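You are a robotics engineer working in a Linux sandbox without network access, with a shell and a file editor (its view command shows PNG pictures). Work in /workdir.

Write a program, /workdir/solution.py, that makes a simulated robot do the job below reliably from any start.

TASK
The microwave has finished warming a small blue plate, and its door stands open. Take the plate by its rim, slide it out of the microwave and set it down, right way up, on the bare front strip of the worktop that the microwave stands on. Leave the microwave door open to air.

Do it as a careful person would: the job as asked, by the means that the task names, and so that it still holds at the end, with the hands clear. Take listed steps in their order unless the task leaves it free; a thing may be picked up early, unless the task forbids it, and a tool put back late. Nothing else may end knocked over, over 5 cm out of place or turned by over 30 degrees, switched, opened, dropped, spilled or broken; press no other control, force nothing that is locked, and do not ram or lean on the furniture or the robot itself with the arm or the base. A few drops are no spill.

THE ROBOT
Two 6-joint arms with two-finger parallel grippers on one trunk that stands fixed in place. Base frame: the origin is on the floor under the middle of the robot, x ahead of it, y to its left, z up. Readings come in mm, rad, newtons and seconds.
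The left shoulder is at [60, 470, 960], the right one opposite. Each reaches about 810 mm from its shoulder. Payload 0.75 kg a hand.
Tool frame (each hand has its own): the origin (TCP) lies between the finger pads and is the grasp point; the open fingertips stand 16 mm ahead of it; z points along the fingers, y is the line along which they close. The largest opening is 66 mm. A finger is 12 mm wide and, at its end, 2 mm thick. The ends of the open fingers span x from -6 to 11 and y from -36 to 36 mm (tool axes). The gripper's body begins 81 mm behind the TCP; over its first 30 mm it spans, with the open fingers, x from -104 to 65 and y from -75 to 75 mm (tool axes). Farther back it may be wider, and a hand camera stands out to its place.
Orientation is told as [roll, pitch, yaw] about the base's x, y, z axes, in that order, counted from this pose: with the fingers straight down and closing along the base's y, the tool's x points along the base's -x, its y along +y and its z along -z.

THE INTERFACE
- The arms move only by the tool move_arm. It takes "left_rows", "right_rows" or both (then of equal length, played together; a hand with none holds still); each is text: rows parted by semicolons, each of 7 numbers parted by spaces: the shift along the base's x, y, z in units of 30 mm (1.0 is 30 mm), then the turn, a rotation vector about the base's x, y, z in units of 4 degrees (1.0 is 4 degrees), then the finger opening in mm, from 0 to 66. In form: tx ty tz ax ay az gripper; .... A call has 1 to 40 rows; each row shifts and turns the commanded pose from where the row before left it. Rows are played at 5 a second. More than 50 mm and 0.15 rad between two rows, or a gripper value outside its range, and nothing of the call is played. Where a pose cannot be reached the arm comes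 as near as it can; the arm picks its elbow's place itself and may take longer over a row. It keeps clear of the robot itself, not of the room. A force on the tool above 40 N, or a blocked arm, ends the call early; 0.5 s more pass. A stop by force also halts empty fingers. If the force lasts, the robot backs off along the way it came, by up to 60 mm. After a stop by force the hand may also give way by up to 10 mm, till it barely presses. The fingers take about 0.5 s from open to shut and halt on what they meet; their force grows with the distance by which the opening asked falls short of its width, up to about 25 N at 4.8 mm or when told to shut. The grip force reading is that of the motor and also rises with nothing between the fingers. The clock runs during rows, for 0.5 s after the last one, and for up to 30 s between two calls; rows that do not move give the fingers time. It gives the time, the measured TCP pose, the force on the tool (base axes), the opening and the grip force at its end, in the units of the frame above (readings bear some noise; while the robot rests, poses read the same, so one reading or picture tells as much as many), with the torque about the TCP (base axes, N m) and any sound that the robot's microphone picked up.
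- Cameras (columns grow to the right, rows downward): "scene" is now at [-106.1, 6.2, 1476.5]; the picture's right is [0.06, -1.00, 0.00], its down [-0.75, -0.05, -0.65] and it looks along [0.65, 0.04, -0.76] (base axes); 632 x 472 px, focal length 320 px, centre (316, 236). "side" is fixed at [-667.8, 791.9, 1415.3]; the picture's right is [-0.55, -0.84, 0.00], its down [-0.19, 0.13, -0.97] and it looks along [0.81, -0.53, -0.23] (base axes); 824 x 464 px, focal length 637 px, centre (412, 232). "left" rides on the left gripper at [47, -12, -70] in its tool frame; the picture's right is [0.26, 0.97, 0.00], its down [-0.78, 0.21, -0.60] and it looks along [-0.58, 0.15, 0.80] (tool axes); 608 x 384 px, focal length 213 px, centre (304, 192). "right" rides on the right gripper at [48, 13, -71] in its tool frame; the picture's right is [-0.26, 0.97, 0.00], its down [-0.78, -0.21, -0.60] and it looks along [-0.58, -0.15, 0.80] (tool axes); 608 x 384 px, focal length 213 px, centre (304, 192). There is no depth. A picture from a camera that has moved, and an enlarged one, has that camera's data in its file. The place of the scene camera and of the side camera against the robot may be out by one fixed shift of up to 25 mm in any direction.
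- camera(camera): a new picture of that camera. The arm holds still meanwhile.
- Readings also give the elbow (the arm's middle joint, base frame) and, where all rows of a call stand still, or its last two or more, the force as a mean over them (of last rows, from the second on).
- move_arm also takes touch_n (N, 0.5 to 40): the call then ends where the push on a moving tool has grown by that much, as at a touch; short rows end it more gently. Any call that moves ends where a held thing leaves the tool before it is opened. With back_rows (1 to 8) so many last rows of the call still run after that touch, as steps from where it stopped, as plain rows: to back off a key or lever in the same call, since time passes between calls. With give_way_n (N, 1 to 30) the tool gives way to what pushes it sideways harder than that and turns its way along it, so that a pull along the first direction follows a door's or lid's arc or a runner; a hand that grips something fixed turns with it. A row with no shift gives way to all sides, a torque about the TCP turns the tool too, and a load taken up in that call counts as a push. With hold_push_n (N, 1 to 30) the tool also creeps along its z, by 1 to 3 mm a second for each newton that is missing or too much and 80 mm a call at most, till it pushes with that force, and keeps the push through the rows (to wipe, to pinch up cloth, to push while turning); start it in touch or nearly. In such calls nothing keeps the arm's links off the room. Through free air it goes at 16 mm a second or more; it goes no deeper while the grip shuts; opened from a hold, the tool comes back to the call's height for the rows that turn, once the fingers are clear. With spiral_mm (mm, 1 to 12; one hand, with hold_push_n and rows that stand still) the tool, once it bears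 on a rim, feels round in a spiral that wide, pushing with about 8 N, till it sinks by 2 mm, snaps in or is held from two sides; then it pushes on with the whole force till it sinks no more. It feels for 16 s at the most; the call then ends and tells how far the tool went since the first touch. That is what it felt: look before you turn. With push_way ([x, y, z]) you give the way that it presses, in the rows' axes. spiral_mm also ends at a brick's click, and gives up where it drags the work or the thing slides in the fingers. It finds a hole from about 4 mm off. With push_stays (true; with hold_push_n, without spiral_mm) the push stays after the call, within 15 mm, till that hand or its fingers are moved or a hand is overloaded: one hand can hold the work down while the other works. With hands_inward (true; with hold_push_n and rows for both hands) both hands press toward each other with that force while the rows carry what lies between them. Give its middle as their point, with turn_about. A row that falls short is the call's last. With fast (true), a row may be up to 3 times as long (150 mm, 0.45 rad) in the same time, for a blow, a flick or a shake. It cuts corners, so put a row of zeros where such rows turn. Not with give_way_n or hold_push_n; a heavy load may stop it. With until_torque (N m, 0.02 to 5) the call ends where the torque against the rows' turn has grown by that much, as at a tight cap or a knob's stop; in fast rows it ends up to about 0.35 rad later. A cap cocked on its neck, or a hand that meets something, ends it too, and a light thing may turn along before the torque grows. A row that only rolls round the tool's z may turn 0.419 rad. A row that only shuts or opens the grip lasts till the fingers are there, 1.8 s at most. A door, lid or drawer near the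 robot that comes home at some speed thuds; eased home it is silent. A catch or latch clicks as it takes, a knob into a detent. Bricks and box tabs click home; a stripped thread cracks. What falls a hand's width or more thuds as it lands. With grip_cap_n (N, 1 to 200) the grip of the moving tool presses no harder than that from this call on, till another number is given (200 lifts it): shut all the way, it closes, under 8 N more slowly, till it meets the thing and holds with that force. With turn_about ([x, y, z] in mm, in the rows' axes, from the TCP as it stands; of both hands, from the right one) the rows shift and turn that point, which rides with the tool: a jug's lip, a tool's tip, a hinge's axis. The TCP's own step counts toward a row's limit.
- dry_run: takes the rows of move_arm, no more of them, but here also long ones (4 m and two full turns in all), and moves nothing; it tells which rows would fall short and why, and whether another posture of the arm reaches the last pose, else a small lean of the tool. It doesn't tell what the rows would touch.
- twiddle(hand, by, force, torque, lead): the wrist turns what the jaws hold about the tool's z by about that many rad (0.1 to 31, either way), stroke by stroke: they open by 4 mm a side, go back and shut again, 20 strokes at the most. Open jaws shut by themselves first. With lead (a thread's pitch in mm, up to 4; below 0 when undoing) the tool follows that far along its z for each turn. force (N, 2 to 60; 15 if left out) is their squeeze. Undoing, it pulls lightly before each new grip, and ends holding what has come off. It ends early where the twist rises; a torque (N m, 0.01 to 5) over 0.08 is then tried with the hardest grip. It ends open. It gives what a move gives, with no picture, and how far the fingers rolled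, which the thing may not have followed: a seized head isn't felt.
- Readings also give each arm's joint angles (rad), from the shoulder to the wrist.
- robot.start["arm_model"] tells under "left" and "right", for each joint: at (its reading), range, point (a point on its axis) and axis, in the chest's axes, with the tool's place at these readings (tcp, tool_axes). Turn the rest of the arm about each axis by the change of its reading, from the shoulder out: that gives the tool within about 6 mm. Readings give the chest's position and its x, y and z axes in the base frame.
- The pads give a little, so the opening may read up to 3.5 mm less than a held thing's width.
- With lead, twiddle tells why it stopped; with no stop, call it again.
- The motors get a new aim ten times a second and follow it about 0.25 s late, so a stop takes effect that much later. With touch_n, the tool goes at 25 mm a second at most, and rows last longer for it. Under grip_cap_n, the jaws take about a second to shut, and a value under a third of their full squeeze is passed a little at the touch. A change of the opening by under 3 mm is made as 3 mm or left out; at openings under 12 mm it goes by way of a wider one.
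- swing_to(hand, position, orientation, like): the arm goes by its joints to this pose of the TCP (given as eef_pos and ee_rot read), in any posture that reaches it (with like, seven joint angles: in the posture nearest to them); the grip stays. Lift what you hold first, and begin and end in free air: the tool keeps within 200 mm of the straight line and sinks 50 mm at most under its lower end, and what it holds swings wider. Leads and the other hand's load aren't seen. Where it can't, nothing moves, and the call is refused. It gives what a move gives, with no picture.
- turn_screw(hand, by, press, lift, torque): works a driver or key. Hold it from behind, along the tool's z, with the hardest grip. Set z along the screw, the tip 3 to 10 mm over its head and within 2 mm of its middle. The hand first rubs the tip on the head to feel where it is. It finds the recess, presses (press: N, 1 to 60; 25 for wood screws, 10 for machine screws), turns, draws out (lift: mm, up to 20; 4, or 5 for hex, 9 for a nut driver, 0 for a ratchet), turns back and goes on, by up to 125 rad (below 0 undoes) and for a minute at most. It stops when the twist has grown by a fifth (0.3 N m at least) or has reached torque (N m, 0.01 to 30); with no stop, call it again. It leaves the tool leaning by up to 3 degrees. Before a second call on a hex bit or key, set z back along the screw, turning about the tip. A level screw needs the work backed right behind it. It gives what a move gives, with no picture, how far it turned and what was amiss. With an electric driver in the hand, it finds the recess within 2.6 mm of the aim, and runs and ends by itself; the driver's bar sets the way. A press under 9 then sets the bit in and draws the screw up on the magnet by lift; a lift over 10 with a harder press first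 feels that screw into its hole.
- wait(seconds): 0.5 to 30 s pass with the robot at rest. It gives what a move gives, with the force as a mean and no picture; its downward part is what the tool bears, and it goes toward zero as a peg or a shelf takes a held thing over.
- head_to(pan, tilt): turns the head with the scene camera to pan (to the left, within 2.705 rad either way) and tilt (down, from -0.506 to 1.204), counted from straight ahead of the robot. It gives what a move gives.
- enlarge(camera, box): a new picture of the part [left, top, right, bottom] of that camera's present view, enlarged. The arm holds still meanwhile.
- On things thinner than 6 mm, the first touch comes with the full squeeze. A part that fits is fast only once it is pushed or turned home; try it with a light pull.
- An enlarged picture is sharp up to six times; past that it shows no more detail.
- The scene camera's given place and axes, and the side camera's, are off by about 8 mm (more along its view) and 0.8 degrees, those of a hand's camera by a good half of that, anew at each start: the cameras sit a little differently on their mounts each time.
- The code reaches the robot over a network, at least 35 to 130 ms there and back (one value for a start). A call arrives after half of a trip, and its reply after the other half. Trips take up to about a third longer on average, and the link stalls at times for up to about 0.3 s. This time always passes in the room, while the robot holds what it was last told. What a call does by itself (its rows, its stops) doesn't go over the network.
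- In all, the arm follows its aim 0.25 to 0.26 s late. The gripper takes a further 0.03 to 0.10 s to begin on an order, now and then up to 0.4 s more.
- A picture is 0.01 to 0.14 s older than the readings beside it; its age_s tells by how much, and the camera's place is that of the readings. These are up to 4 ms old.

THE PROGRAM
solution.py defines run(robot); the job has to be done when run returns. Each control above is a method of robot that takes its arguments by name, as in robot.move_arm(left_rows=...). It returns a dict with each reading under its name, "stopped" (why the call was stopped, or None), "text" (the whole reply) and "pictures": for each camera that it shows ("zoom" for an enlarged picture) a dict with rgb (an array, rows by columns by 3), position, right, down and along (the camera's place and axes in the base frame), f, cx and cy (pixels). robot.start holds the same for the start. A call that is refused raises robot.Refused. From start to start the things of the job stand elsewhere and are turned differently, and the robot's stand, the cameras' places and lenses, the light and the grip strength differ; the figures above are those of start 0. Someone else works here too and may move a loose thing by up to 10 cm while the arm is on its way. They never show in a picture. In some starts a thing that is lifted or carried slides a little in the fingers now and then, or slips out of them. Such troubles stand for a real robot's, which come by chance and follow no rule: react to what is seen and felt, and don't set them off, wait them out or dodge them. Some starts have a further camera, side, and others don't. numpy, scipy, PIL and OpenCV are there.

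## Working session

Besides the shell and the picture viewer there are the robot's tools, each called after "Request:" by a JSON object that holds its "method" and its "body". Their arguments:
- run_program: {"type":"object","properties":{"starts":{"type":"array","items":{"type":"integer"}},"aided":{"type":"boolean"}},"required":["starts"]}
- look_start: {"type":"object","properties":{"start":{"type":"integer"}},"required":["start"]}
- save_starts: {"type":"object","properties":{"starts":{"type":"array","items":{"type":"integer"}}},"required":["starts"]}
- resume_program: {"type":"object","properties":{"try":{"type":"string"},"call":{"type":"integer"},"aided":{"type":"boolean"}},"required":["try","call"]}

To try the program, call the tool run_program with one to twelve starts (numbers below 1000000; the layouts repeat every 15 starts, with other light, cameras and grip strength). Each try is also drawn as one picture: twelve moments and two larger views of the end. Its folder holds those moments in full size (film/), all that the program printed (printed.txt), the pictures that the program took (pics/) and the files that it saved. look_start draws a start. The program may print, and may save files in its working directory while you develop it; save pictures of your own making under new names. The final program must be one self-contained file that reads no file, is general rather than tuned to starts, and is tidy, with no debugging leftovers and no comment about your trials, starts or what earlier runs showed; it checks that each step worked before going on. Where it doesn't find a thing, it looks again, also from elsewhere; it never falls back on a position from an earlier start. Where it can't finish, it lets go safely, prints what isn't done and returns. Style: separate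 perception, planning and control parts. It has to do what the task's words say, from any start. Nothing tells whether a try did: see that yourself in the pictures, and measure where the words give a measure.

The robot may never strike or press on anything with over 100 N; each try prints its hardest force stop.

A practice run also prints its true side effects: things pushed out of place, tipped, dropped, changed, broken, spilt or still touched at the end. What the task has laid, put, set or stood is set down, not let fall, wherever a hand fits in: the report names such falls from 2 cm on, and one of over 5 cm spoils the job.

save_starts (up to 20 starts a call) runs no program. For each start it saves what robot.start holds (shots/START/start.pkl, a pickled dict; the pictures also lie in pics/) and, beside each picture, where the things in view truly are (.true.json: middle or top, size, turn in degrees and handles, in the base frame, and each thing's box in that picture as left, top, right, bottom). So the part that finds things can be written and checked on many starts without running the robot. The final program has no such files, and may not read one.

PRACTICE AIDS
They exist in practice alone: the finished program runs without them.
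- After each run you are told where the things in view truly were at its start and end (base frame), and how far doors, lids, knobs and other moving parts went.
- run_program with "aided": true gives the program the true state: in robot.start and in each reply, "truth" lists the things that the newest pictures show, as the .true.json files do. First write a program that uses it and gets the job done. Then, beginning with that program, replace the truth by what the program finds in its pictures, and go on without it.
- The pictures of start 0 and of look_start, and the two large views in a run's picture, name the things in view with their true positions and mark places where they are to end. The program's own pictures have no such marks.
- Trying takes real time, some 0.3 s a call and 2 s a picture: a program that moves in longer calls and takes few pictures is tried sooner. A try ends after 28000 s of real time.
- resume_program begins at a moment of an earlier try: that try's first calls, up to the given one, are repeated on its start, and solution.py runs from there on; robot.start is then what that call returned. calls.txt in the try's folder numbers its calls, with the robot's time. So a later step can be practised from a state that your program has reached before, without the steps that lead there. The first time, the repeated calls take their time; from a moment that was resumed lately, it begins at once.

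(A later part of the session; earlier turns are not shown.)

View /workdir/runs/044_start414/film.png

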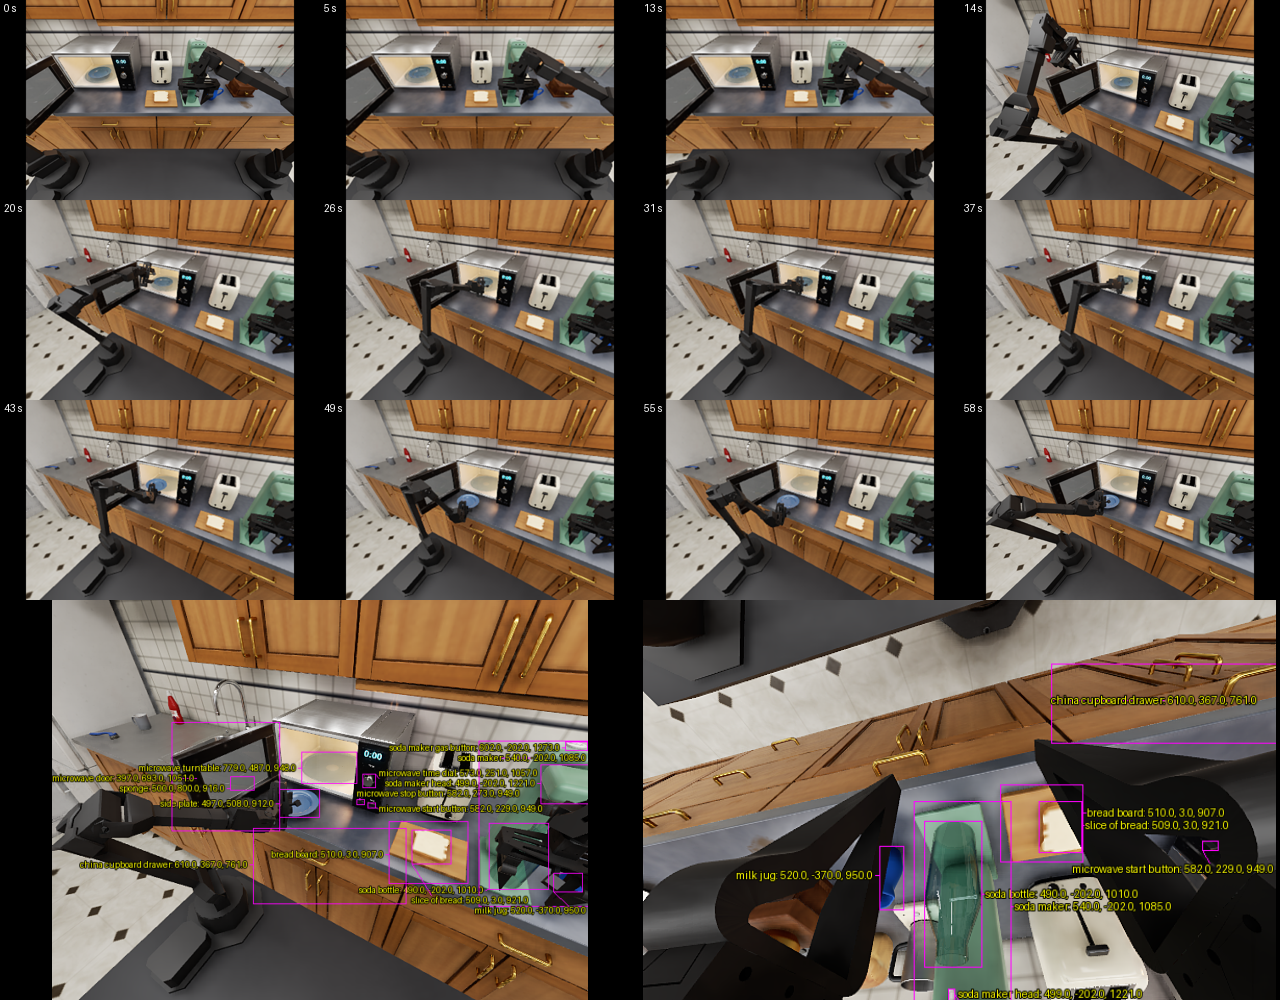

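Request:
{"method": "run_program", "body": {"starts": [424,425,426,427,428,429,430,431,432,433,434]}}

```text
start 424: the program ran to its end; ended at 55 s after 51 calls; force stops 0; side effects: none; picture: runs/046_start424/film.png
truly, at the start (base frame, mm): side plate middle [683.0, 474.0, 964.0], turned -75.0 degrees; left worktop top [430.0, -550.0, 900.0], turned -90.0 degrees; soda maker head middle [344.0, -190.0, 1221.0], slid to 0.5 (shut 0.0, open 78.0); microwave door middle [298.0, 652.0, 1051.0], turned to 100.0 degrees (shut 0.0, open 100.0); soda bottle middle [335.0, -190.0, 1010.0], turned -90.0 degrees; soda maker middle [385.0, -190.0, 1085.0], turned -90.0 degrees; soda maker gas button middle [447.0, -190.0, 1273.0], slid to -0.0 (shut 0.0, open 3.0); slice of bread middle [354.0, 15.0, 921.0]; bread board middle [355.0, 15.0, 907.0], turned -90.0 degrees; sponge middle [400.0, 750.0, 916.0]; milk jug middle [420.0, -420.0, 950.0], turned -90.0 degrees; toaster browning dial middle [517.0, -20.0, 938.0], turned to 100.0 degrees (shut 0.0, open 250.0); toaster cancel button middle [520.0, 40.0, 938.0], slid to -0.0 (shut 0.0, open 2.0); toaster lever middle [626.0, 10.0, 1026.0], slid to -0.0 (shut 0.0, open 76.0); microwave time dial middle [473.0, 201.0, 1057.0], turned to 0.0 degrees (shut 0.0, open 330.0)
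truly, at the end (base frame, mm): side plate middle [397.0, 443.0, 912.0], turned -63.0 degrees; left worktop top [430.0, -550.0, 900.0], turned -90.0 degrees; soda maker head middle [344.0, -190.0, 1221.0], slid to 0.5 (shut 0.0, open 78.0); soda bottle middle [335.0, -190.0, 1010.0], turned -90.0 degrees; soda maker middle [385.0, -190.0, 1085.0], turned -90.0 degrees; soda maker gas button middle [447.0, -190.0, 1273.0], slid to -0.0 (shut 0.0, open 3.0); microwave door middle [298.0, 652.0, 1051.0], turned to 100.0 degrees (shut 0.0, open 100.0); microwave time dial middle [473.0, 201.0, 1057.0], turned to 0.0 degrees (shut 0.0, open 330.0); microwave stop button middle [482.0, 223.0, 949.0], slid to -0.0 (shut 0.0, open 2.0); microwave start button middle [482.0, 179.0, 949.0], slid to -0.0 (shut 0.0, open 2.0); slice of bread middle [354.0, 15.0, 921.0]; bread board middle [355.0, 15.0, 907.0], turned -90.0 degrees; china cupboard drawer middle [510.0, 317.0, 761.0], slid to 0.0 (shut 0.0, open 414.0); milk jug middle [420.0, -420.0, 950.0], turned -90.0 degrees; toaster browning dial middle [517.0, -20.0, 938.0], turned to 100.0 degrees (shut 0.0, open 250.0); sponge middle [400.0, 750.0, 916.0]
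truly, parts that move: soda maker head slides from 0 (shut) to 78 (open) mm: 0.5 at the start, 0.5 to 0.5 on the way, 0.5 at the end; microwave door turns from 0 (shut) to 100 (open) degrees: 100 at the start, 100 to 100 on the way, 100 at the end; soda maker gas button slides from 0 (shut) to 3 (open) mm: -0 at the start, -0 to -0 on the way, -0 at the end; toaster browning dial turns from 0 (shut) to 250 (open) degrees: 100 at the start, 100 to 100 on the way, 100 at the end; toaster cancel button slides from 0 (shut) to 2 (open) mm: -0 at the start, -0 to -0 on the way, -0 at the end; toaster lever slides from 0 (shut) to 76 (open) mm: -0 at the start, -0 to -0 on the way, -0 at the end; microwave time dial turns from 0 (shut) to 330 (open) degrees: 0 at the start, 0 to 0 on the way, 0 at the end; microwave stop button slides from 0 (shut) to 2 (open) mm: -0 at the start, -0 to -0 on the way, -0 at the end
Done: setting the plate on the worktop.
Done: taking the hand clear.

start 425: the program ran to its end; ended at 57 s after 50 calls; force stops 0; side effects: none; picture: runs/046_start425/film.png
truly, at the start (base frame, mm): side plate middle [717.0, 456.0, 964.0], turned -62.0 degrees; left worktop top [480.0, -550.0, 900.0], turned -90.0 degrees; soda maker head middle [490.0, -190.0, 1221.0], slid to 0.5 (shut 0.0, open 78.0); soda bottle middle [481.0, -190.0, 1010.0], turned -90.0 degrees; microwave time dial middle [523.0, 201.0, 1057.0], turned to 0.0 degrees (shut 0.0, open 330.0); soda maker middle [531.0, -190.0, 1085.0], turned -90.0 degrees; slice of bread middle [500.0, 15.0, 921.0]; bread board middle [501.0, 15.0, 907.0], turned -90.0 degrees; microwave start button middle [532.0, 179.0, 949.0], slid to -0.0 (shut 0.0, open 2.0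); soda maker gas button middle [593.0, -190.0, 1273.0], slid to -0.0 (shut 0.0, open 3.0); microwave stop button middle [532.0, 223.0, 949.0], slid to -0.0 (shut 0.0, open 2.0); milk jug middle [470.0, -420.0, 950.0], turned -90.0 degrees; toaster cancel button middle [666.0, 40.0, 938.0], slid to -0.0 (shut 0.0, open 2.0); toaster browning dial middle [663.0, -20.0, 938.0], turned to 100.0 degrees (shut 0.0, open 250.0)
truly, at the end (base frame, mm): side plate middle [444.0, 462.0, 912.0], turned -53.0 degrees; soda maker head middle [490.0, -190.0, 1221.0], slid to 0.5 (shut 0.0, open 78.0); soda bottle middle [481.0, -190.0, 1010.0], turned -90.0 degrees; microwave door middle [348.0, 651.0, 1051.0], turned to 100.0 degrees (shut 0.0, open 100.0); microwave time dial middle [523.0, 201.0, 1057.0], turned to 0.0 degrees (shut 0.0, open 330.0); microwave stop button middle [532.0, 223.0, 949.0], slid to -0.0 (shut 0.0, open 2.0); soda maker middle [531.0, -190.0, 1085.0], turned -90.0 degrees; microwave start button middle [532.0, 179.0, 949.0], slid to -0.0 (shut 0.0, open 2.0); soda maker gas button middle [593.0, -190.0, 1273.0], slid to -0.0 (shut 0.0, open 3.0); milk jug middle [470.0, -420.0, 950.0], turned -90.0 degrees; slice of bread middle [500.0, 15.0, 921.0]; bread board middle [501.0, 15.0, 907.0], turned -90.0 degrees; china cupboard drawer middle [560.0, 317.0, 761.0], slid to 0.0 (shut 0.0, open 414.0); sponge middle [450.0, 750.0, 916.0]; microwave turntable middle [729.0, 437.0, 948.0], turned to -0.0 degrees (shut 0.0, open 90.0); toaster browning dial middle [663.0, -20.0, 938.0], turned to 100.0 degrees (shut 0.0, open 250.0)
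truly, parts that move: soda maker head slides from 0 (shut) to 78 (open) mm: 0.5 at the start, 0.5 to 0.5 on the way, 0.5 at the end; microwave time dial turns from 0 (shut) to 330 (open) degrees: 0 at the start, 0 to 0 on the way, 0 at the end; microwave start button slides from 0 (shut) to 2 (open) mm: -0 at the start, -0 to -0 on the way, -0 at the end; soda maker gas button slides from 0 (shut) to 3 (open) mm: -0 at the start, -0 to -0 on the way, -0 at the end; microwave stop button slides from 0 (shut) to 2 (open) mm: -0 at the start, -0 to -0 on the way, -0 at the end; toaster cancel button slides from 0 (shut) to 2 (open) mm: -0 at the start, -0 to -0 on the way, -0 at the end; toaster browning dial turns from 0 (shut) to 250 (open) degrees: 100 at the start, 100 to 100 on the way, 100 at the end; microwave door turns from 0 (shut) to 100 (open) degrees: 100 at the start, 100 to 100 on the way, 100 at the end
Done: setting the plate on the worktop.
Done: taking the hand clear.

start 426: the program ran to its end; ended at 60 s after 51 calls; force stops 0; side effects: none; picture: runs/046_start426/film.png
truly, at the start (base frame, mm): side plate middle [768.0, 373.0, 964.0], turned -61.0 degrees; left worktop top [530.0, -600.0, 900.0], turned -90.0 degrees; microwave door middle [398.0, 602.0, 1051.0], turned to 100.0 degrees (shut 0.0, open 100.0); soda maker head middle [499.0, -204.0, 1221.0], slid to 0.5 (shut 0.0, open 78.0); soda bottle middle [490.0, -204.0, 1010.0], turned -90.0 degrees; sponge middle [500.0, 700.0, 916.0]; soda maker middle [540.0, -204.0, 1085.0], turned -90.0 degrees; soda maker gas button middle [602.0, -204.0, 1273.0], slid to -0.0 (shut 0.0, open 3.0); slice of bread middle [509.0, 1.0, 921.0]; bread board middle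 [510.0, 1.0, 907.0], turned -90.0 degrees; milk jug middle [520.0, -470.0, 950.0], turned -90.0 degrees
truly, at the end (base frame, mm): side plate middle [489.0, 375.0, 912.0], turned -56.0 degrees; left worktop top [530.0, -600.0, 900.0], turned -90.0 degrees; soda maker head middle [499.0, -204.0, 1221.0], slid to 0.5 (shut 0.0, open 78.0); microwave door middle [398.0, 602.0, 1051.0], turned to 100.0 degrees (shut 0.0, open 100.0); soda bottle middle [490.0, -204.0, 1010.0], turned -90.0 degrees; microwave time dial middle [573.0, 152.0, 1057.0], turned to 0.0 degrees (shut 0.0, open 330.0); microwave stop button middle [582.0, 174.0, 949.0], slid to -0.0 (shut 0.0, open 2.0); soda maker middle [540.0, -204.0, 1085.0], turned -90.0 degrees; microwave start button middle [582.0, 130.0, 949.0], slid to -0.0 (shut 0.0, open 2.0); soda maker gas button middle [602.0, -204.0, 1273.0], slid to -0.0 (shut 0.0, open 3.0); china cupboard drawer middle [610.0, 267.0, 761.0], slid to 0.0 (shut 0.0, open 414.0); slice of bread middle [509.0, 1.0, 921.0]; bread board middle [510.0, 1.0, 907.0], turned -90.0 degrees; sponge middle [500.0, 700.0, 916.0]; milk jug middle [520.0, -470.0, 950.0], turned -90.0 degrees; microwave turntable middle [779.0, 388.0, 948.0], turned to 0.0 degrees (shut 0.0, open 90.0)
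truly, parts that move: microwave door turns from 0 (shut) to 100 (open) degrees: 100 at the start, 100 to 100 on the way, 100 at the end; soda maker head slides from 0 (shut) to 78 (open) mm: 0.5 at the start, 0.5 to 0.5 on the way, 0.5 at the end; soda maker gas button slides from 0 (shut) to 3 (open) mm: -0 at the start, -0 to -0 on the way, -0 at the end; microwave time dial turns from 0 (shut) to 330 (open) degrees: 0 at the start, 0 to 0 on the way, 0 at the end; microwave stop button slides from 0 (shut) to 2 (open) mm: -0 at the start, -0 to -0 on the way, -0 at the end; microwave start button slides from 0 (shut) to 2 (open) mm: -0 at the start, -0 to -0 on the way, -0 at the end; microwave turntable turns from 0 (shut) to 90 (open) degrees: 0 at the start, 0 to 0 on the way, 0 at the end; china cupboard drawer slides from 0 (shut) to 414 (open) mm: 0 at the start, 0 to 0 on the way, 0 at the end
Done: setting the plate on the worktop.
Done: taking the hand clear.

start 427: the program ran to its end; ended at 55 s after 58 calls; force stops 0; side effects: none; picture: runs/046_start427/film.png
truly, at the start (base frame, mm): side plate middle [668.0, 499.0, 964.0], turned -90.0 degrees; left worktop top [430.0, -500.0, 900.0], turned -90.0 degrees; microwave door middle [298.0, 702.0, 1051.0], turned to 100.0 degrees (shut 0.0, open 100.0); soda maker head middle [399.0, -228.0, 1221.0], slid to 0.6 (shut 0.0, open 78.0); soda bottle middle [390.0, -228.0, 1010.0], turned -90.0 degrees; slice of bread middle [409.0, -23.0, 921.0]; soda maker middle [440.0, -228.0, 1085.0], turned -90.0 degrees; bread board middle [410.0, -23.0, 907.0], turned -90.0 degrees; soda maker gas button middle [502.0, -228.0, 1273.0], slid to -0.0 (shut 0.0, open 3.0); sponge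 middle [400.0, 800.0, 916.0]; milk jug middle [420.0, -370.0, 950.0], turned -90.0 degrees; toaster browning dial middle [572.0, -58.0, 938.0], turned to 100.0 degrees (shut 0.0, open 250.0); toaster cancel button middle [575.0, 2.0, 938.0], slid to -0.0 (shut 0.0, open 2.0); microwave time dial middle [473.0, 252.0, 1057.0], turned to 0.0 degrees (shut 0.0, open 330.0); toaster lever middle [681.0, -28.0, 1026.0], slid to -0.0 (shut 0.0, open 76.0); microwave start button middle [482.0, 230.0, 949.0], slid to -0.0 (shut 0.0, open 2.0)
truly, at the end (base frame, mm): side plate middle [398.0, 421.0, 912.0], turned -81.0 degrees; left worktop top [430.0, -500.0, 900.0], turned -90.0 degrees; soda maker head middle [399.0, -228.0, 1221.0], slid to 0.6 (shut 0.0, open 78.0); soda bottle middle [390.0, -228.0, 1010.0], turned -90.0 degrees; microwave time dial middle [473.0, 252.0, 1057.0], turned to 0.0 degrees (shut 0.0, open 330.0); microwave stop button middle [482.0, 274.0, 949.0], slid to -0.0 (shut 0.0, open 2.0); slice of bread middle [409.0, -23.0, 921.0]; microwave start button middle [482.0, 230.0, 949.0], slid to -0.0 (shut 0.0, open 2.0); soda maker middle [440.0, -228.0, 1085.0], turned -90.0 degrees; bread board middle [410.0, -23.0, 907.0], turned -90.0 degrees; soda maker gas button middle [502.0, -228.0, 1273.0], slid to -0.0 (shut 0.0, open 3.0); microwave door middle [298.0, 702.0, 1051.0], turned to 100.0 degrees (shut 0.0, open 100.0); milk jug middle [420.0, -370.0, 950.0], turned -90.0 degrees; toaster browning dial middle [572.0, -58.0, 938.0], turned to 100.0 degrees (shut 0.0, open 250.0); china cupboard drawer middle [510.0, 367.0, 761.0], slid to 0.0 (shut 0.0, open 414.0); toaster cancel button middle [575.0, 2.0, 938.0], slid to -0.0 (shut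 0.0, open 2.0)
truly, parts that move: microwave door turns from 0 (shut) to 100 (open) degrees: 100 at the start, 100 to 100 on the way, 100 at the end; soda maker head slides from 0 (shut) to 78 (open) mm: 0.6 at the start, 0.6 to 0.6 on the way, 0.6 at the end; soda maker gas button slides from 0 (shut) to 3 (open) mm: -0 at the start, -0 to -0 on the way, -0 at the end; toaster browning dial turns from 0 (shut) to 250 (open) degrees: 100 at the start, 100 to 100 on the way, 100 at the end; toaster cancel button slides from 0 (shut) to 2 (open) mm: -0 at the start, -0 to -0 on the way, -0 at the end; microwave time dial turns from 0 (shut) to 330 (open) degrees: 0 at the start, 0 to 0 on the way, 0 at the end; toaster lever slides from 0 (shut) to 76 (open) mm: -0 at the start, -0 to -0 on the way, -0 at the end; microwave start button slides from 0 (shut) to 2 (open) mm: -0 at the start, -0 to -0 on the way, -0 at the end
Done: setting the plate on the worktop.
Done: taking the hand clear.

start 428: the program ran to its end; ended at 56 s after 52 calls; force stops 0; side effects: none; picture: runs/046_start428/film.png
truly, at the start (base frame, mm): side plate middle [769.0, 502.0, 964.0], turned -82.0 degrees; left worktop top [530.0, -500.0, 900.0], turned -90.0 degrees; soda maker head middle [527.0, -140.0, 1221.0], slid to 0.7 (shut 0.0, open 78.0); soda bottle middle [518.0, -140.0, 1010.0], turned -90.0 degrees; microwave time dial middle [573.0, 252.0, 1057.0], turned to 0.0 degrees (shut 0.0, open 330.0); slice of bread middle [537.0, 65.0, 921.0]; bread board middle [538.0, 65.0, 907.0], turned -90.0 degrees; soda maker middle [568.0, -140.0, 1085.0], turned -90.0 degrees; microwave start button middle [582.0, 230.0, 949.0], slid to -0.0 (shut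 0.0, open 2.0); soda maker gas button middle [630.0, -140.0, 1273.0], slid to -0.0 (shut 0.0, open 3.0); milk jug middle [520.0, -370.0, 950.0], turned -90.0 degrees; microwave stop button middle [582.0, 274.0, 949.0], slid to -0.0 (shut 0.0, open 2.0)
truly, at the end (base frame, mm): side plate middle [490.0, 507.0, 912.0], turned -83.0 degrees; left worktop top [530.0, -500.0, 900.0], turned -90.0 degrees; microwave door middle [398.0, 702.0, 1051.0], turned to 100.0 degrees (shut 0.0, open 100.0); soda maker head middle [527.0, -140.0, 1221.0], slid to 0.7 (shut 0.0, open 78.0); soda bottle middle [518.0, -140.0, 1010.0], turned -90.0 degrees; microwave time dial middle [573.0, 252.0, 1057.0], turned to 0.0 degrees (shut 0.0, open 330.0); microwave stop button middle [582.0, 274.0, 949.0], slid to -0.0 (shut 0.0, open 2.0); microwave start button middle [582.0, 230.0, 949.0], slid to -0.0 (shut 0.0, open 2.0); sponge middle [500.0, 800.0, 916.0]; soda maker middle [568.0, -140.0, 1085.0], turned -90.0 degrees; china cupboard drawer middle [610.0, 367.0, 761.0], slid to 0.0 (shut 0.0, open 414.0); slice of bread middle [537.0, 65.0, 921.0]; bread board middle [538.0, 65.0, 907.0], turned -90.0 degrees; soda maker gas button middle [630.0, -140.0, 1273.0], slid to -0.0 (shut 0.0, open 3.0); milk jug middle [520.0, -370.0, 950.0], turned -90.0 degrees; microwave turntable middle [779.0, 488.0, 948.0], turned to 0.0 degrees (shut 0.0, open 90.0)
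truly, parts that move: soda maker head slides from 0 (shut) to 78 (open) mm: 0.7 at the start, 0.7 to 0.7 on the way, 0.7 at the end; microwave time dial turns from 0 (shut) to 330 (open) degrees: 0 at the start, 0 to 0 on the way, 0 at the end; microwave start button slides from 0 (shut) to 2 (open) mm: -0 at the start, -0 to -0 on the way, -0 at the end; soda maker gas button slides from 0 (shut) to 3 (open) mm: -0 at the start, -0 to -0 on the way, -0 at the end; microwave stop button slides from 0 (shut) to 2 (open) mm: -0 at the start, -0 to -0 on the way, -0 at the end; microwave door turns from 0 (shut) to 100 (open) degrees: 100 at the start, 100 to 100 on the way, 100 at the end; microwave turntable turns from 0 (shut) to 90 (open) degrees: -0 at the start, -0 to -0 on the way, 0 at the end; china cupboard drawer slides from 0 (shut) to 414 (open) mm: 0 at the start, 0 to 0 on the way, 0 at the end
Done: setting the plate on the worktop.
Done: taking the hand clear.

start 429: the program ran to its end; ended at 57 s after 51 calls; force stops 0; side effects: none; picture: runs/046_start429/film.png
truly, at the start (base frame, mm): side plate middle [760.0, 509.0, 964.0], turned 6.0 degrees; left worktop top [530.0, -500.0, 900.0], turned -90.0 degrees; microwave door middle [398.0, 702.0, 1051.0], turned to 100.0 degrees (shut 0.0, open 100.0); soda maker head middle [499.0, -202.0, 1221.0], slid to 0.6 (shut 0.0, open 78.0); soda bottle middle [490.0, -202.0, 1010.0], turned -90.0 degrees; slice of bread middle [509.0, 3.0, 921.0]; soda maker middle [540.0, -202.0, 1085.0], turned -90.0 degrees; bread board middle [510.0, 3.0, 907.0], turned -90.0 degrees; sponge middle [500.0, 800.0, 916.0]; soda maker gas button middle [602.0, -202.0, 1273.0], slid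 to -0.0 (shut 0.0, open 3.0); milk jug middle [520.0, -370.0, 950.0], turned -90.0 degrees
truly, at the end (base frame, mm): side plate middle [492.0, 478.0, 912.0], turned 6.0 degrees; left worktop top [530.0, -500.0, 900.0], turned -90.0 degrees; microwave door middle [398.0, 702.0, 1051.0], turned to 100.0 degrees (shut 0.0, open 100.0); soda maker head middle [499.0, -202.0, 1221.0], slid to 0.6 (shut 0.0, open 78.0); microwave time dial middle [573.0, 252.0, 1057.0], turned to 0.0 degrees (shut 0.0, open 330.0); soda bottle middle [490.0, -202.0, 1010.0], turned -90.0 degrees; microwave stop button middle [582.0, 274.0, 949.0], slid to -0.0 (shut 0.0, open 2.0); microwave start button middle [582.0, 230.0, 949.0], slid to -0.0 (shut 0.0, open 2.0); slice of bread middle [509.0, 3.0, 921.0]; soda maker middle [540.0, -202.0, 1085.0], turned -90.0 degrees; bread board middle [510.0, 3.0, 907.0], turned -90.0 degrees; china cupboard drawer middle [610.0, 367.0, 761.0], slid to 0.0 (shut 0.0, open 414.0); soda maker gas button middle [602.0, -202.0, 1273.0], slid to -0.0 (shut 0.0, open 3.0); milk jug middle [520.0, -370.0, 950.0], turned -90.0 degrees; sponge middle [500.0, 800.0, 916.0]; microwave turntable middle [779.0, 488.0, 948.0], turned to -0.0 degrees (shut 0.0, open 90.0)
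truly, parts that move: microwave door turns from 0 (shut) to 100 (open) degrees: 100 at the start, 100 to 100 on the way, 100 at the end; soda maker head slides from 0 (shut) to 78 (open) mm: 0.6 at the start, 0.6 to 0.6 on the way, 0.6 at the end; soda maker gas button slides from 0 (shut) to 3 (open) mm: -0 at the start, -0 to -0 on the way, -0 at the end; microwave time dial turns from 0 (shut) to 330 (open) degrees: 0 at the start, 0 to 0 on the way, 0 at the end; microwave stop button slides from 0 (shut) to 2 (open) mm: -0 at the start, -0 to -0 on the way, -0 at the end; microwave start button slides from 0 (shut) to 2 (open) mm: -0 at the start, -0 to -0 on the way, -0 at the end; microwave turntable turns from 0 (shut) to 90 (open) degrees: 0 at the start, 0 to 0 on the way, -0 at the end; china cupboard drawer slides from 0 (shut) to 414 (open) mm: 0 at the start, 0 to 0 on the way, 0 at the end
Done: setting the plate on the worktop.
Done: taking the hand clear.

start 430: the program ran to its end; ended at 56 s after 51 calls; force stops 0; side effects: none; picture: runs/046_start430/film.png
truly, at the start (base frame, mm): side plate middle [716.0, 375.0, 964.0], turned 96.0 degrees; left worktop top [480.0, -650.0, 900.0], turned -90.0 degrees; microwave door middle [348.0, 551.0, 1051.0], turned to 100.0 degrees (shut 0.0, open 100.0); soda maker head middle [449.0, -348.0, 1221.0], slid to 0.5 (shut 0.0, open 78.0); soda bottle middle [440.0, -348.0, 1010.0], turned -90.0 degrees; soda maker middle [490.0, -348.0, 1085.0], turned -90.0 degrees; slice of bread middle [459.0, -143.0, 921.0]; soda maker gas button middle [552.0, -348.0, 1273.0], slid to -0.0 (shut 0.0, open 3.0); bread board middle [460.0, -143.0, 907.0], turned -90.0 degrees;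 sponge middle [450.0, 650.0, 916.0]; milk jug middle [470.0, -520.0, 950.0], turned -90.0 degrees; toaster browning dial middle [621.0, -178.0, 938.0], turned to 100.0 degrees (shut 0.0, open 250.0); microwave time dial middle [523.0, 101.0, 1057.0], turned to 0.0 degrees (shut 0.0, open 330.0); toaster lever middle [731.0, -148.0, 1026.0], slid to -0.0 (shut 0.0, open 76.0); microwave start button middle [532.0, 79.0, 949.0], slid to -0.0 (shut 0.0, open 2.0)
truly, at the end (base frame, mm): side plate middle [441.0, 356.0, 912.0], turned 95.0 degrees; soda maker head middle [449.0, -348.0, 1221.0], slid to 0.5 (shut 0.0, open 78.0); soda bottle middle [440.0, -348.0, 1010.0], turned -90.0 degrees; microwave door middle [348.0, 551.0, 1051.0], turned to 100.0 degrees (shut 0.0, open 100.0); soda maker middle [490.0, -348.0, 1085.0], turned -90.0 degrees; slice of bread middle [459.0, -143.0, 921.0]; bread board middle [460.0, -143.0, 907.0], turned -90.0 degrees; microwave time dial middle [523.0, 101.0, 1057.0], turned to 0.0 degrees (shut 0.0, open 330.0); microwave stop button middle [532.0, 123.0, 949.0], slid to -0.0 (shut 0.0, open 2.0); milk jug middle [470.0, -520.0, 950.0], turned -90.0 degrees; sponge middle [450.0, 650.0, 916.0]; microwave start button middle [532.0, 79.0, 949.0], slid to -0.0 (shut 0.0, open 2.0); toaster browning dial middle [621.0, -178.0, 938.0], turned to 100.0 degrees (shut 0.0, open 250.0); china cupboard drawer middle [560.0, 217.0, 761.0], slid to 0.0 (shut 0.0, open 414.0); microwave turntable middle [729.0, 337.0, 948.0], turned to -0.2 degrees (shut 0.0, open 90.0); toaster lever middle [731.0, -148.0, 1026.0], slid to -0.0 (shut 0.0, open 76.0)
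truly, parts that move: microwave door turns from 0 (shut) to 100 (open) degrees: 100 at the start, 100 to 100 on the way, 100 at the end; soda maker head slides from 0 (shut) to 78 (open) mm: 0.5 at the start, 0.5 to 0.5 on the way, 0.5 at the end; soda maker gas button slides from 0 (shut) to 3 (open) mm: -0 at the start, -0 to -0 on the way, -0 at the end; toaster browning dial turns from 0 (shut) to 250 (open) degrees: 100 at the start, 100 to 100 on the way, 100 at the end; microwave time dial turns from 0 (shut) to 330 (open) degrees: 0 at the start, 0 to 0 on the way, 0 at the end; toaster lever slides from 0 (shut) to 76 (open) mm: -0 at the start, -0 to -0 on the way, -0 at the end; microwave start button slides from 0 (shut) to 2 (open) mm: -0 at the start, -0 to -0 on the way, -0 at the end; microwave stop button slides from 0 (shut) to 2 (open) mm: -0 at the start, -0 to -0 on the way, -0 at the end
Done: setting the plate on the worktop.
Done: taking the hand clear.

start 431: the program ran to its end; ended at 26 s after 29 calls; force stops 2, the hardest at 40 N; side effects: none; picture: runs/046_start431/film.png
truly, at the start (base frame, mm): side plate middle [675.0, 394.0, 964.0], turned -27.0 degrees; left worktop top [430.0, -600.0, 900.0], turned -90.0 degrees; soda maker head middle [399.0, -314.0, 1221.0], slid to 0.7 (shut 0.0, open 78.0); soda bottle middle [390.0, -314.0, 1010.0], turned -90.0 degrees; microwave time dial middle [473.0, 151.0, 1057.0], turned to 0.0 degrees (shut 0.0, open 330.0); soda maker middle [440.0, -314.0, 1085.0], turned -90.0 degrees; slice of bread middle [409.0, -109.0, 921.0]; bread board middle [410.0, -109.0, 907.0], turned -90.0 degrees; microwave start button middle [482.0, 129.0, 949.0], slid to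 -0.0 (shut 0.0, open 2.0); soda maker gas button middle [502.0, -314.0, 1273.0], slid to -0.0 (shut 0.0, open 3.0); microwave stop button middle [482.0, 173.0, 949.0], slid to -0.0 (shut 0.0, open 2.0); toaster browning dial middle [571.0, -144.0, 938.0], turned to 100.0 degrees (shut 0.0, open 250.0); toaster cancel button middle [575.0, -84.0, 938.0], slid to -0.0 (shut 0.0, open 2.0); milk jug middle [420.0, -470.0, 950.0], turned -90.0 degrees; toaster lever middle [681.0, -114.0, 1026.0], slid to -0.0 (shut 0.0, open 76.0); toaster middle [712.0, -114.0, 995.0], turned -90.0 degrees
truly, at the end (base frame, mm): side plate middle [675.0, 394.0, 964.0], turned -27.0 degrees; left worktop top [430.0, -600.0, 900.0], turned -90.0 degrees; soda maker head middle [399.0, -314.0, 1221.0], slid to 0.7 (shut 0.0, open 78.0); microwave time dial middle [473.0, 151.0, 1057.0], turned to 0.0 degrees (shut 0.0, open 330.0); soda bottle middle [390.0, -314.0, 1010.0], turned -90.0 degrees; slice of bread middle [409.0, -109.0, 921.0]; soda maker middle [440.0, -314.0, 1085.0], turned -90.0 degrees; bread board middle [410.0, -109.0, 907.0], turned -90.0 degrees; microwave start button middle [482.0, 129.0, 949.0], slid to -0.0 (shut 0.0, open 2.0); microwave stop button middle [482.0, 173.0, 949.0], slid to -0.0 (shut 0.0, open 2.0); soda maker gas button middle [502.0, -314.0, 1273.0], slid to -0.0 (shut 0.0, open 3.0); toaster browning dial middle [571.0, -144.0, 938.0], turned to 100.0 degrees (shut 0.0, open 250.0); toaster cancel button middle [575.0, -84.0, 938.0], slid to -0.0 (shut 0.0, open 2.0); milk jug middle [420.0, -470.0, 950.0], turned -90.0 degrees; toaster lever middle [681.0, -114.0, 1026.0], slid to -0.0 (shut 0.0, open 76.0); toaster middle [712.0, -114.0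, 995.0], turned -90.0 degrees
truly, parts that move: soda maker head slides from 0 (shut) to 78 (open) mm: 0.7 at the start, 0.7 to 0.7 on the way, 0.7 at the end; microwave time dial turns from 0 (shut) to 330 (open) degrees: 0 at the start, 0 to 0 on the way, 0 at the end; microwave start button slides from 0 (shut) to 2 (open) mm: -0 at the start, -0 to -0 on the way, -0 at the end; soda maker gas button slides from 0 (shut) to 3 (open) mm: -0 at the start, -0 to -0 on the way, -0 at the end; microwave stop button slides from 0 (shut) to 2 (open) mm: -0 at the start, -0 to -0 on the way, -0 at the end; toaster browning dial turns from 0 (shut) to 250 (open) degrees: 100 at the start, 100 to 100 on the way, 100 at the end; toaster cancel button slides from 0 (shut) to 2 (open) mm: -0 at the start, -0 to -0 on the way, -0 at the end; toaster lever slides from 0 (shut) to 76 (open) mm: -0 at the start, -0 to -0 on the way, -0 at the end
NOT done: setting the plate on the worktop (the hand is caught).
Done: taking the hand clear.

start 432: the program ran to its end; ended at 57 s after 49 calls; force stops 0; side effects: none; picture: runs/046_start432/film.png
truly, at the start (base frame, mm): side plate middle [724.0, 331.0, 964.0], turned 109.0 degrees; left worktop top [480.0, -650.0, 900.0], turned -90.0 degrees; microwave door middle [348.0, 551.0, 1051.0], turned to 100.0 degrees (shut 0.0, open 100.0); sponge middle [450.0, 650.0, 916.0]; soda maker head middle [449.0, -366.0, 1221.0], slid to 0.6 (shut 0.0, open 78.0); soda bottle middle [440.0, -366.0, 1010.0], turned -90.0 degrees; slice of bread middle [459.0, -161.0, 921.0]; bread board middle [460.0, -161.0, 907.0], turned -90.0 degrees; soda maker middle [490.0, -366.0, 1085.0], turned -90.0 degrees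; soda maker gas button middle [552.0, -366.0, 1273.0], slid to -0.0 (shut 0.0, open 3.0); microwave time dial middle [523.0, 101.0, 1057.0], turned to 0.0 degrees (shut 0.0, open 330.0); toaster browning dial middle [621.0, -196.0, 938.0], turned to 100.0 degrees (shut 0.0, open 250.0); toaster cancel button middle [625.0, -136.0, 938.0], slid to -0.0 (shut 0.0, open 2.0); milk jug middle [470.0, -520.0, 950.0], turned -90.0 degrees; microwave start button middle [532.0, 79.0, 949.0], slid to -0.0 (shut 0.0, open 2.0); microwave stop button middle [532.0, 123.0, 949.0], slid to -0.0 (shut 0.0, open 2.0)
truly, at the end (base frame, mm): side plate middle [446.0, 330.0, 912.0], turned 107.0 degrees; left worktop top [480.0, -650.0, 900.0], turned -90.0 degrees; microwave door middle [348.0, 551.0, 1051.0], turned to 100.0 degrees (shut 0.0, open 100.0); soda maker head middle [449.0, -366.0, 1221.0], slid to 0.6 (shut 0.0, open 78.0); soda bottle middle [440.0, -366.0, 1010.0], turned -90.0 degrees; slice of bread middle [459.0, -161.0, 921.0]; bread board middle [460.0, -161.0, 907.0], turned -90.0 degrees; microwave time dial middle [523.0, 101.0, 1057.0], turned to 0.0 degrees (shut 0.0, open 330.0); microwave stop button middle [532.0, 123.0, 949.0], slid to -0.0 (shut 0.0, open 2.0); soda maker middle [490.0, -366.0, 1085.0], turned -90.0 degrees; microwave start button middle [532.0, 79.0, 949.0], slid to -0.0 (shut 0.0, open 2.0); soda maker gas button middle [552.0, -366.0, 1273.0], slid to -0.0 (shut 0.0, open 3.0); sponge middle [450.0, 650.0, 916.0]; china cupboard drawer middle [560.0, 217.0, 761.0], slid to 0.0 (shut 0.0, open 414.0); toaster browning dial middle [621.0, -196.0, 938.0], turned to 100.0 degrees (shut 0.0, open 250.0); toaster cancel button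 middle [625.0, -136.0, 938.0], slid to -0.0 (shut 0.0, open 2.0)
truly, parts that move: microwave door turns from 0 (shut) to 100 (open) degrees: 100 at the start, 100 to 100 on the way, 100 at the end; soda maker head slides from 0 (shut) to 78 (open) mm: 0.6 at the start, 0.6 to 0.6 on the way, 0.6 at the end; soda maker gas button slides from 0 (shut) to 3 (open) mm: -0 at the start, -0 to -0 on the way, -0 at the end; microwave time dial turns from 0 (shut) to 330 (open) degrees: 0 at the start, 0 to 0 on the way, 0 at the end; toaster browning dial turns from 0 (shut) to 250 (open) degrees: 100 at the start, 100 to 100 on the way, 100 at the end; toaster cancel button slides from 0 (shut) to 2 (open) mm: -0 at the start, -0 to -0 on the way, -0 at the end; microwave start button slides from 0 (shut) to 2 (open) mm: -0 at the start, -0 to -0 on the way, -0 at the end; microwave stop button slides from 0 (shut) to 2 (open) mm: -0 at the start, -0 to -0 on the way, -0 at the end
Done: setting the plate on the worktop.
Done: taking the hand clear.

start 433: the program ran to its end; ended at 61 s after 54 calls; force stops 0; side effects: none; picture: runs/046_start433/film.png
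truly, at the start (base frame, mm): side plate middle [729.0, 416.0, 964.0], turned -175.0 degrees; left worktop top [480.0, -600.0, 900.0], turned -90.0 degrees; microwave door middle [348.0, 602.0, 1051.0], turned to 100.0 degrees (shut 0.0, open 100.0); soda maker head middle [449.0, -280.0, 1221.0], slid to 0.5 (shut 0.0, open 78.0); soda bottle middle [440.0, -280.0, 1010.0], turned -90.0 degrees; soda maker middle [490.0, -280.0, 1085.0], turned -90.0 degrees; sponge middle [450.0, 700.0, 916.0]; slice of bread middle [459.0, -75.0, 921.0]; bread board middle [460.0, -75.0, 907.0], turned -90.0 degrees; soda maker gas button middle [552.0, -280.0, 1273.0], slid to -0.0 (shut 0.0, open 3.0); milk jug middle [470.0, -470.0, 950.0], turned -90.0 degrees; toaster browning dial middle [622.0, -110.0, 938.0], turned to 100.0 degrees (shut 0.0, open 250.0); toaster cancel button middle [625.0, -50.0, 938.0], slid to -0.0 (shut 0.0, open 2.0); microwave time dial middle [523.0, 152.0, 1057.0], turned to 0.0 degrees (shut 0.0, open 330.0); microwave start button middle [532.0, 130.0, 949.0], slid to -0.0 (shut 0.0, open 2.0)
truly, at the end (base frame, mm): side plate middle [442.0, 381.0, 912.0], turned -176.0 degrees; soda maker head middle [449.0, -280.0, 1221.0], slid to 0.5 (shut 0.0, open 78.0); soda bottle middle [440.0, -280.0, 1010.0], turned -90.0 degrees; microwave door middle [348.0, 602.0, 1051.0], turned to 100.0 degrees (shut 0.0, open 100.0); soda maker middle [490.0, -280.0, 1085.0], turned -90.0 degrees; slice of bread middle [459.0, -75.0, 921.0]; bread board middle [460.0, -75.0, 907.0], turned -90.0 degrees; soda maker gas button middle [552.0, -280.0, 1273.0], slid to -0.0 (shut 0.0, open 3.0); microwave time dial middle [523.0, 152.0, 1057.0], turned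 to 0.0 degrees (shut 0.0, open 330.0); microwave stop button middle [532.0, 174.0, 949.0], slid to -0.0 (shut 0.0, open 2.0); microwave start button middle [532.0, 130.0, 949.0], slid to -0.0 (shut 0.0, open 2.0); milk jug middle [470.0, -470.0, 950.0], turned -90.0 degrees; toaster browning dial middle [622.0, -110.0, 938.0], turned to 100.0 degrees (shut 0.0, open 250.0); china cupboard drawer middle [560.0, 267.0, 761.0], slid to 0.0 (shut 0.0, open 414.0); toaster cancel button middle [625.0, -50.0, 938.0], slid to -0.0 (shut 0.0, open 2.0); sponge middle [450.0, 700.0, 916.0]
truly, parts that move: microwave door turns from 0 (shut) to 100 (open) degrees: 100 at the start, 100 to 100 on the way, 100 at the end; soda maker head slides from 0 (shut) to 78 (open) mm: 0.5 at the start, 0.5 to 0.5 on the way, 0.5 at the end; soda maker gas button slides from 0 (shut) to 3 (open) mm: -0 at the start, -0 to -0 on the way, -0 at the end; toaster browning dial turns from 0 (shut) to 250 (open) degrees: 100 at the start, 100 to 100 on the way, 100 at the end; toaster cancel button slides from 0 (shut) to 2 (open) mm: -0 at the start, -0 to -0 on the way, -0 at the end; microwave time dial turns from 0 (shut) to 330 (open) degrees: 0 at the start, 0 to 0 on the way, 0 at the end; microwave start button slides from 0 (shut) to 2 (open) mm: -0 at the start, -0 to -0 on the way, -0 at the end; microwave stop button slides from 0 (shut) to 2 (open) mm: -0 at the start, -0 to -0 on the way, -0 at the end
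Done: setting the plate on the worktop.
Done: taking the hand clear.

start 434: the program ran to its end; ended at 57 s after 52 calls; force stops 0; side effects: none; picture: runs/046_start434/film.png
truly, at the start (base frame, mm): side plate middle [711.0, 472.0, 964.0], turned 174.0 degrees; left worktop top [480.0, -550.0, 900.0], turned -90.0 degrees; soda maker head middle [480.0, -190.0, 1221.0], slid to 0.5 (shut 0.0, open 78.0); soda bottle middle [471.0, -190.0, 1010.0], turned -90.0 degrees; microwave time dial middle [523.0, 201.0, 1057.0], turned to 0.0 degrees (shut 0.0, open 330.0); slice of bread middle [490.0, 15.0, 921.0]; bread board middle [491.0, 15.0, 907.0], turned -90.0 degrees; soda maker middle [521.0, -190.0, 1085.0], turned -90.0 degrees; microwave start button middle [532.0, 179.0, 949.0], slid to -0.0 (shut 0.0, open 2.0); microwave stop button middle [532.0, 223.0, 949.0], slid to -0.0 (shut 0.0, open 2.0); soda maker gas button middle [583.0, -190.0, 1273.0], slid to -0.0 (shut 0.0, open 3.0); milk jug middle [470.0, -420.0, 950.0], turned -90.0 degrees; toaster cancel button middle [656.0, 40.0, 938.0], slid to -0.0 (shut 0.0, open 2.0); toaster browning dial middle [653.0, -20.0, 938.0], turned to 100.0 degrees (shut 0.0, open 250.0)
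truly, at the end (base frame, mm): side plate middle [436.0, 458.0, 912.0], turned 178.0 degrees; left worktop top [480.0, -550.0, 900.0], turned -90.0 degrees; microwave door middle [348.0, 651.0, 1051.0], turned to 100.0 degrees (shut 0.0, open 100.0); soda maker head middle [480.0, -190.0, 1221.0], slid to 0.5 (shut 0.0, open 78.0); soda bottle middle [471.0, -190.0, 1010.0], turned -90.0 degrees; microwave time dial middle [523.0, 201.0, 1057.0], turned to 0.0 degrees (shut 0.0, open 330.0); microwave stop button middle [532.0, 223.0, 949.0], slid to -0.0 (shut 0.0, open 2.0); soda maker middle [521.0, -190.0, 1085.0], turned -90.0 degrees; microwave start button middle [532.0, 179.0, 949.0], slid to -0.0 (shut 0.0, open 2.0); slice of bread middle [490.0, 15.0, 921.0]; bread board middle [491.0, 15.0, 907.0], turned -90.0 degrees; soda maker gas button middle [583.0, -190.0, 1273.0], slid to -0.0 (shut 0.0, open 3.0); china cupboard drawer middle [560.0, 317.0, 761.0], slid to 0.0 (shut 0.0, open 414.0); sponge middle [450.0, 750.0, 916.0]; milk jug middle [470.0, -420.0, 950.0], turned -90.0 degrees; microwave turntable middle [729.0, 437.0, 948.0], turned to -0.1 degrees (shut 0.0, open 90.0)
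truly, parts that move: soda maker head slides from 0 (shut) to 78 (open) mm: 0.5 at the start, 0.5 to 0.5 on the way, 0.5 at the end; microwave time dial turns from 0 (shut) to 330 (open) degrees: 0 at the start, 0 to 0 on the way, 0 at the end; microwave start button slides from 0 (shut) to 2 (open) mm: -0 at the start, -0 to -0 on the way, -0 at the end; microwave stop button slides from 0 (shut) to 2 (open) mm: -0 at the start, -0 to -0 on the way, -0 at the end; soda maker gas button slides from 0 (shut) to 3 (open) mm: -0 at the start, -0 to -0 on the way, -0 at the end; toaster cancel button slides from 0 (shut) to 2 (open) mm: -0 at the start, -0 to -0 on the way, -0 at the end; toaster browning dial turns from 0 (shut) to 250 (open) degrees: 100 at the start, 100 to 100 on the way, 100 at the end; microwave door turns from 0 (shut) to 100 (open) degrees: 100 at the start, 100 to 100 on the way, 100 at the end
Done: setting the plate on the worktop.
Done: taking the hand clear.
```

```bash
cd /workdir && md5sum solution.py final_candidate.py && wc -l solution.py && grep -n "^import\|^from" solution.py
```

```text
eb33a13aaa104feef52ed5c8dad73a6a  solution.py
eb33a13aaa104feef52ed5c8dad73a6a  final_candidate.py
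942 solution.py
9:from collections import namedtuple
10:from contextlib import suppress
12:import cv2
13:import numpy as np
14:from numpy.linalg import inv, norm
15:from scipy import ndimage
16:from scipy.spatial.transform import Rotation
```

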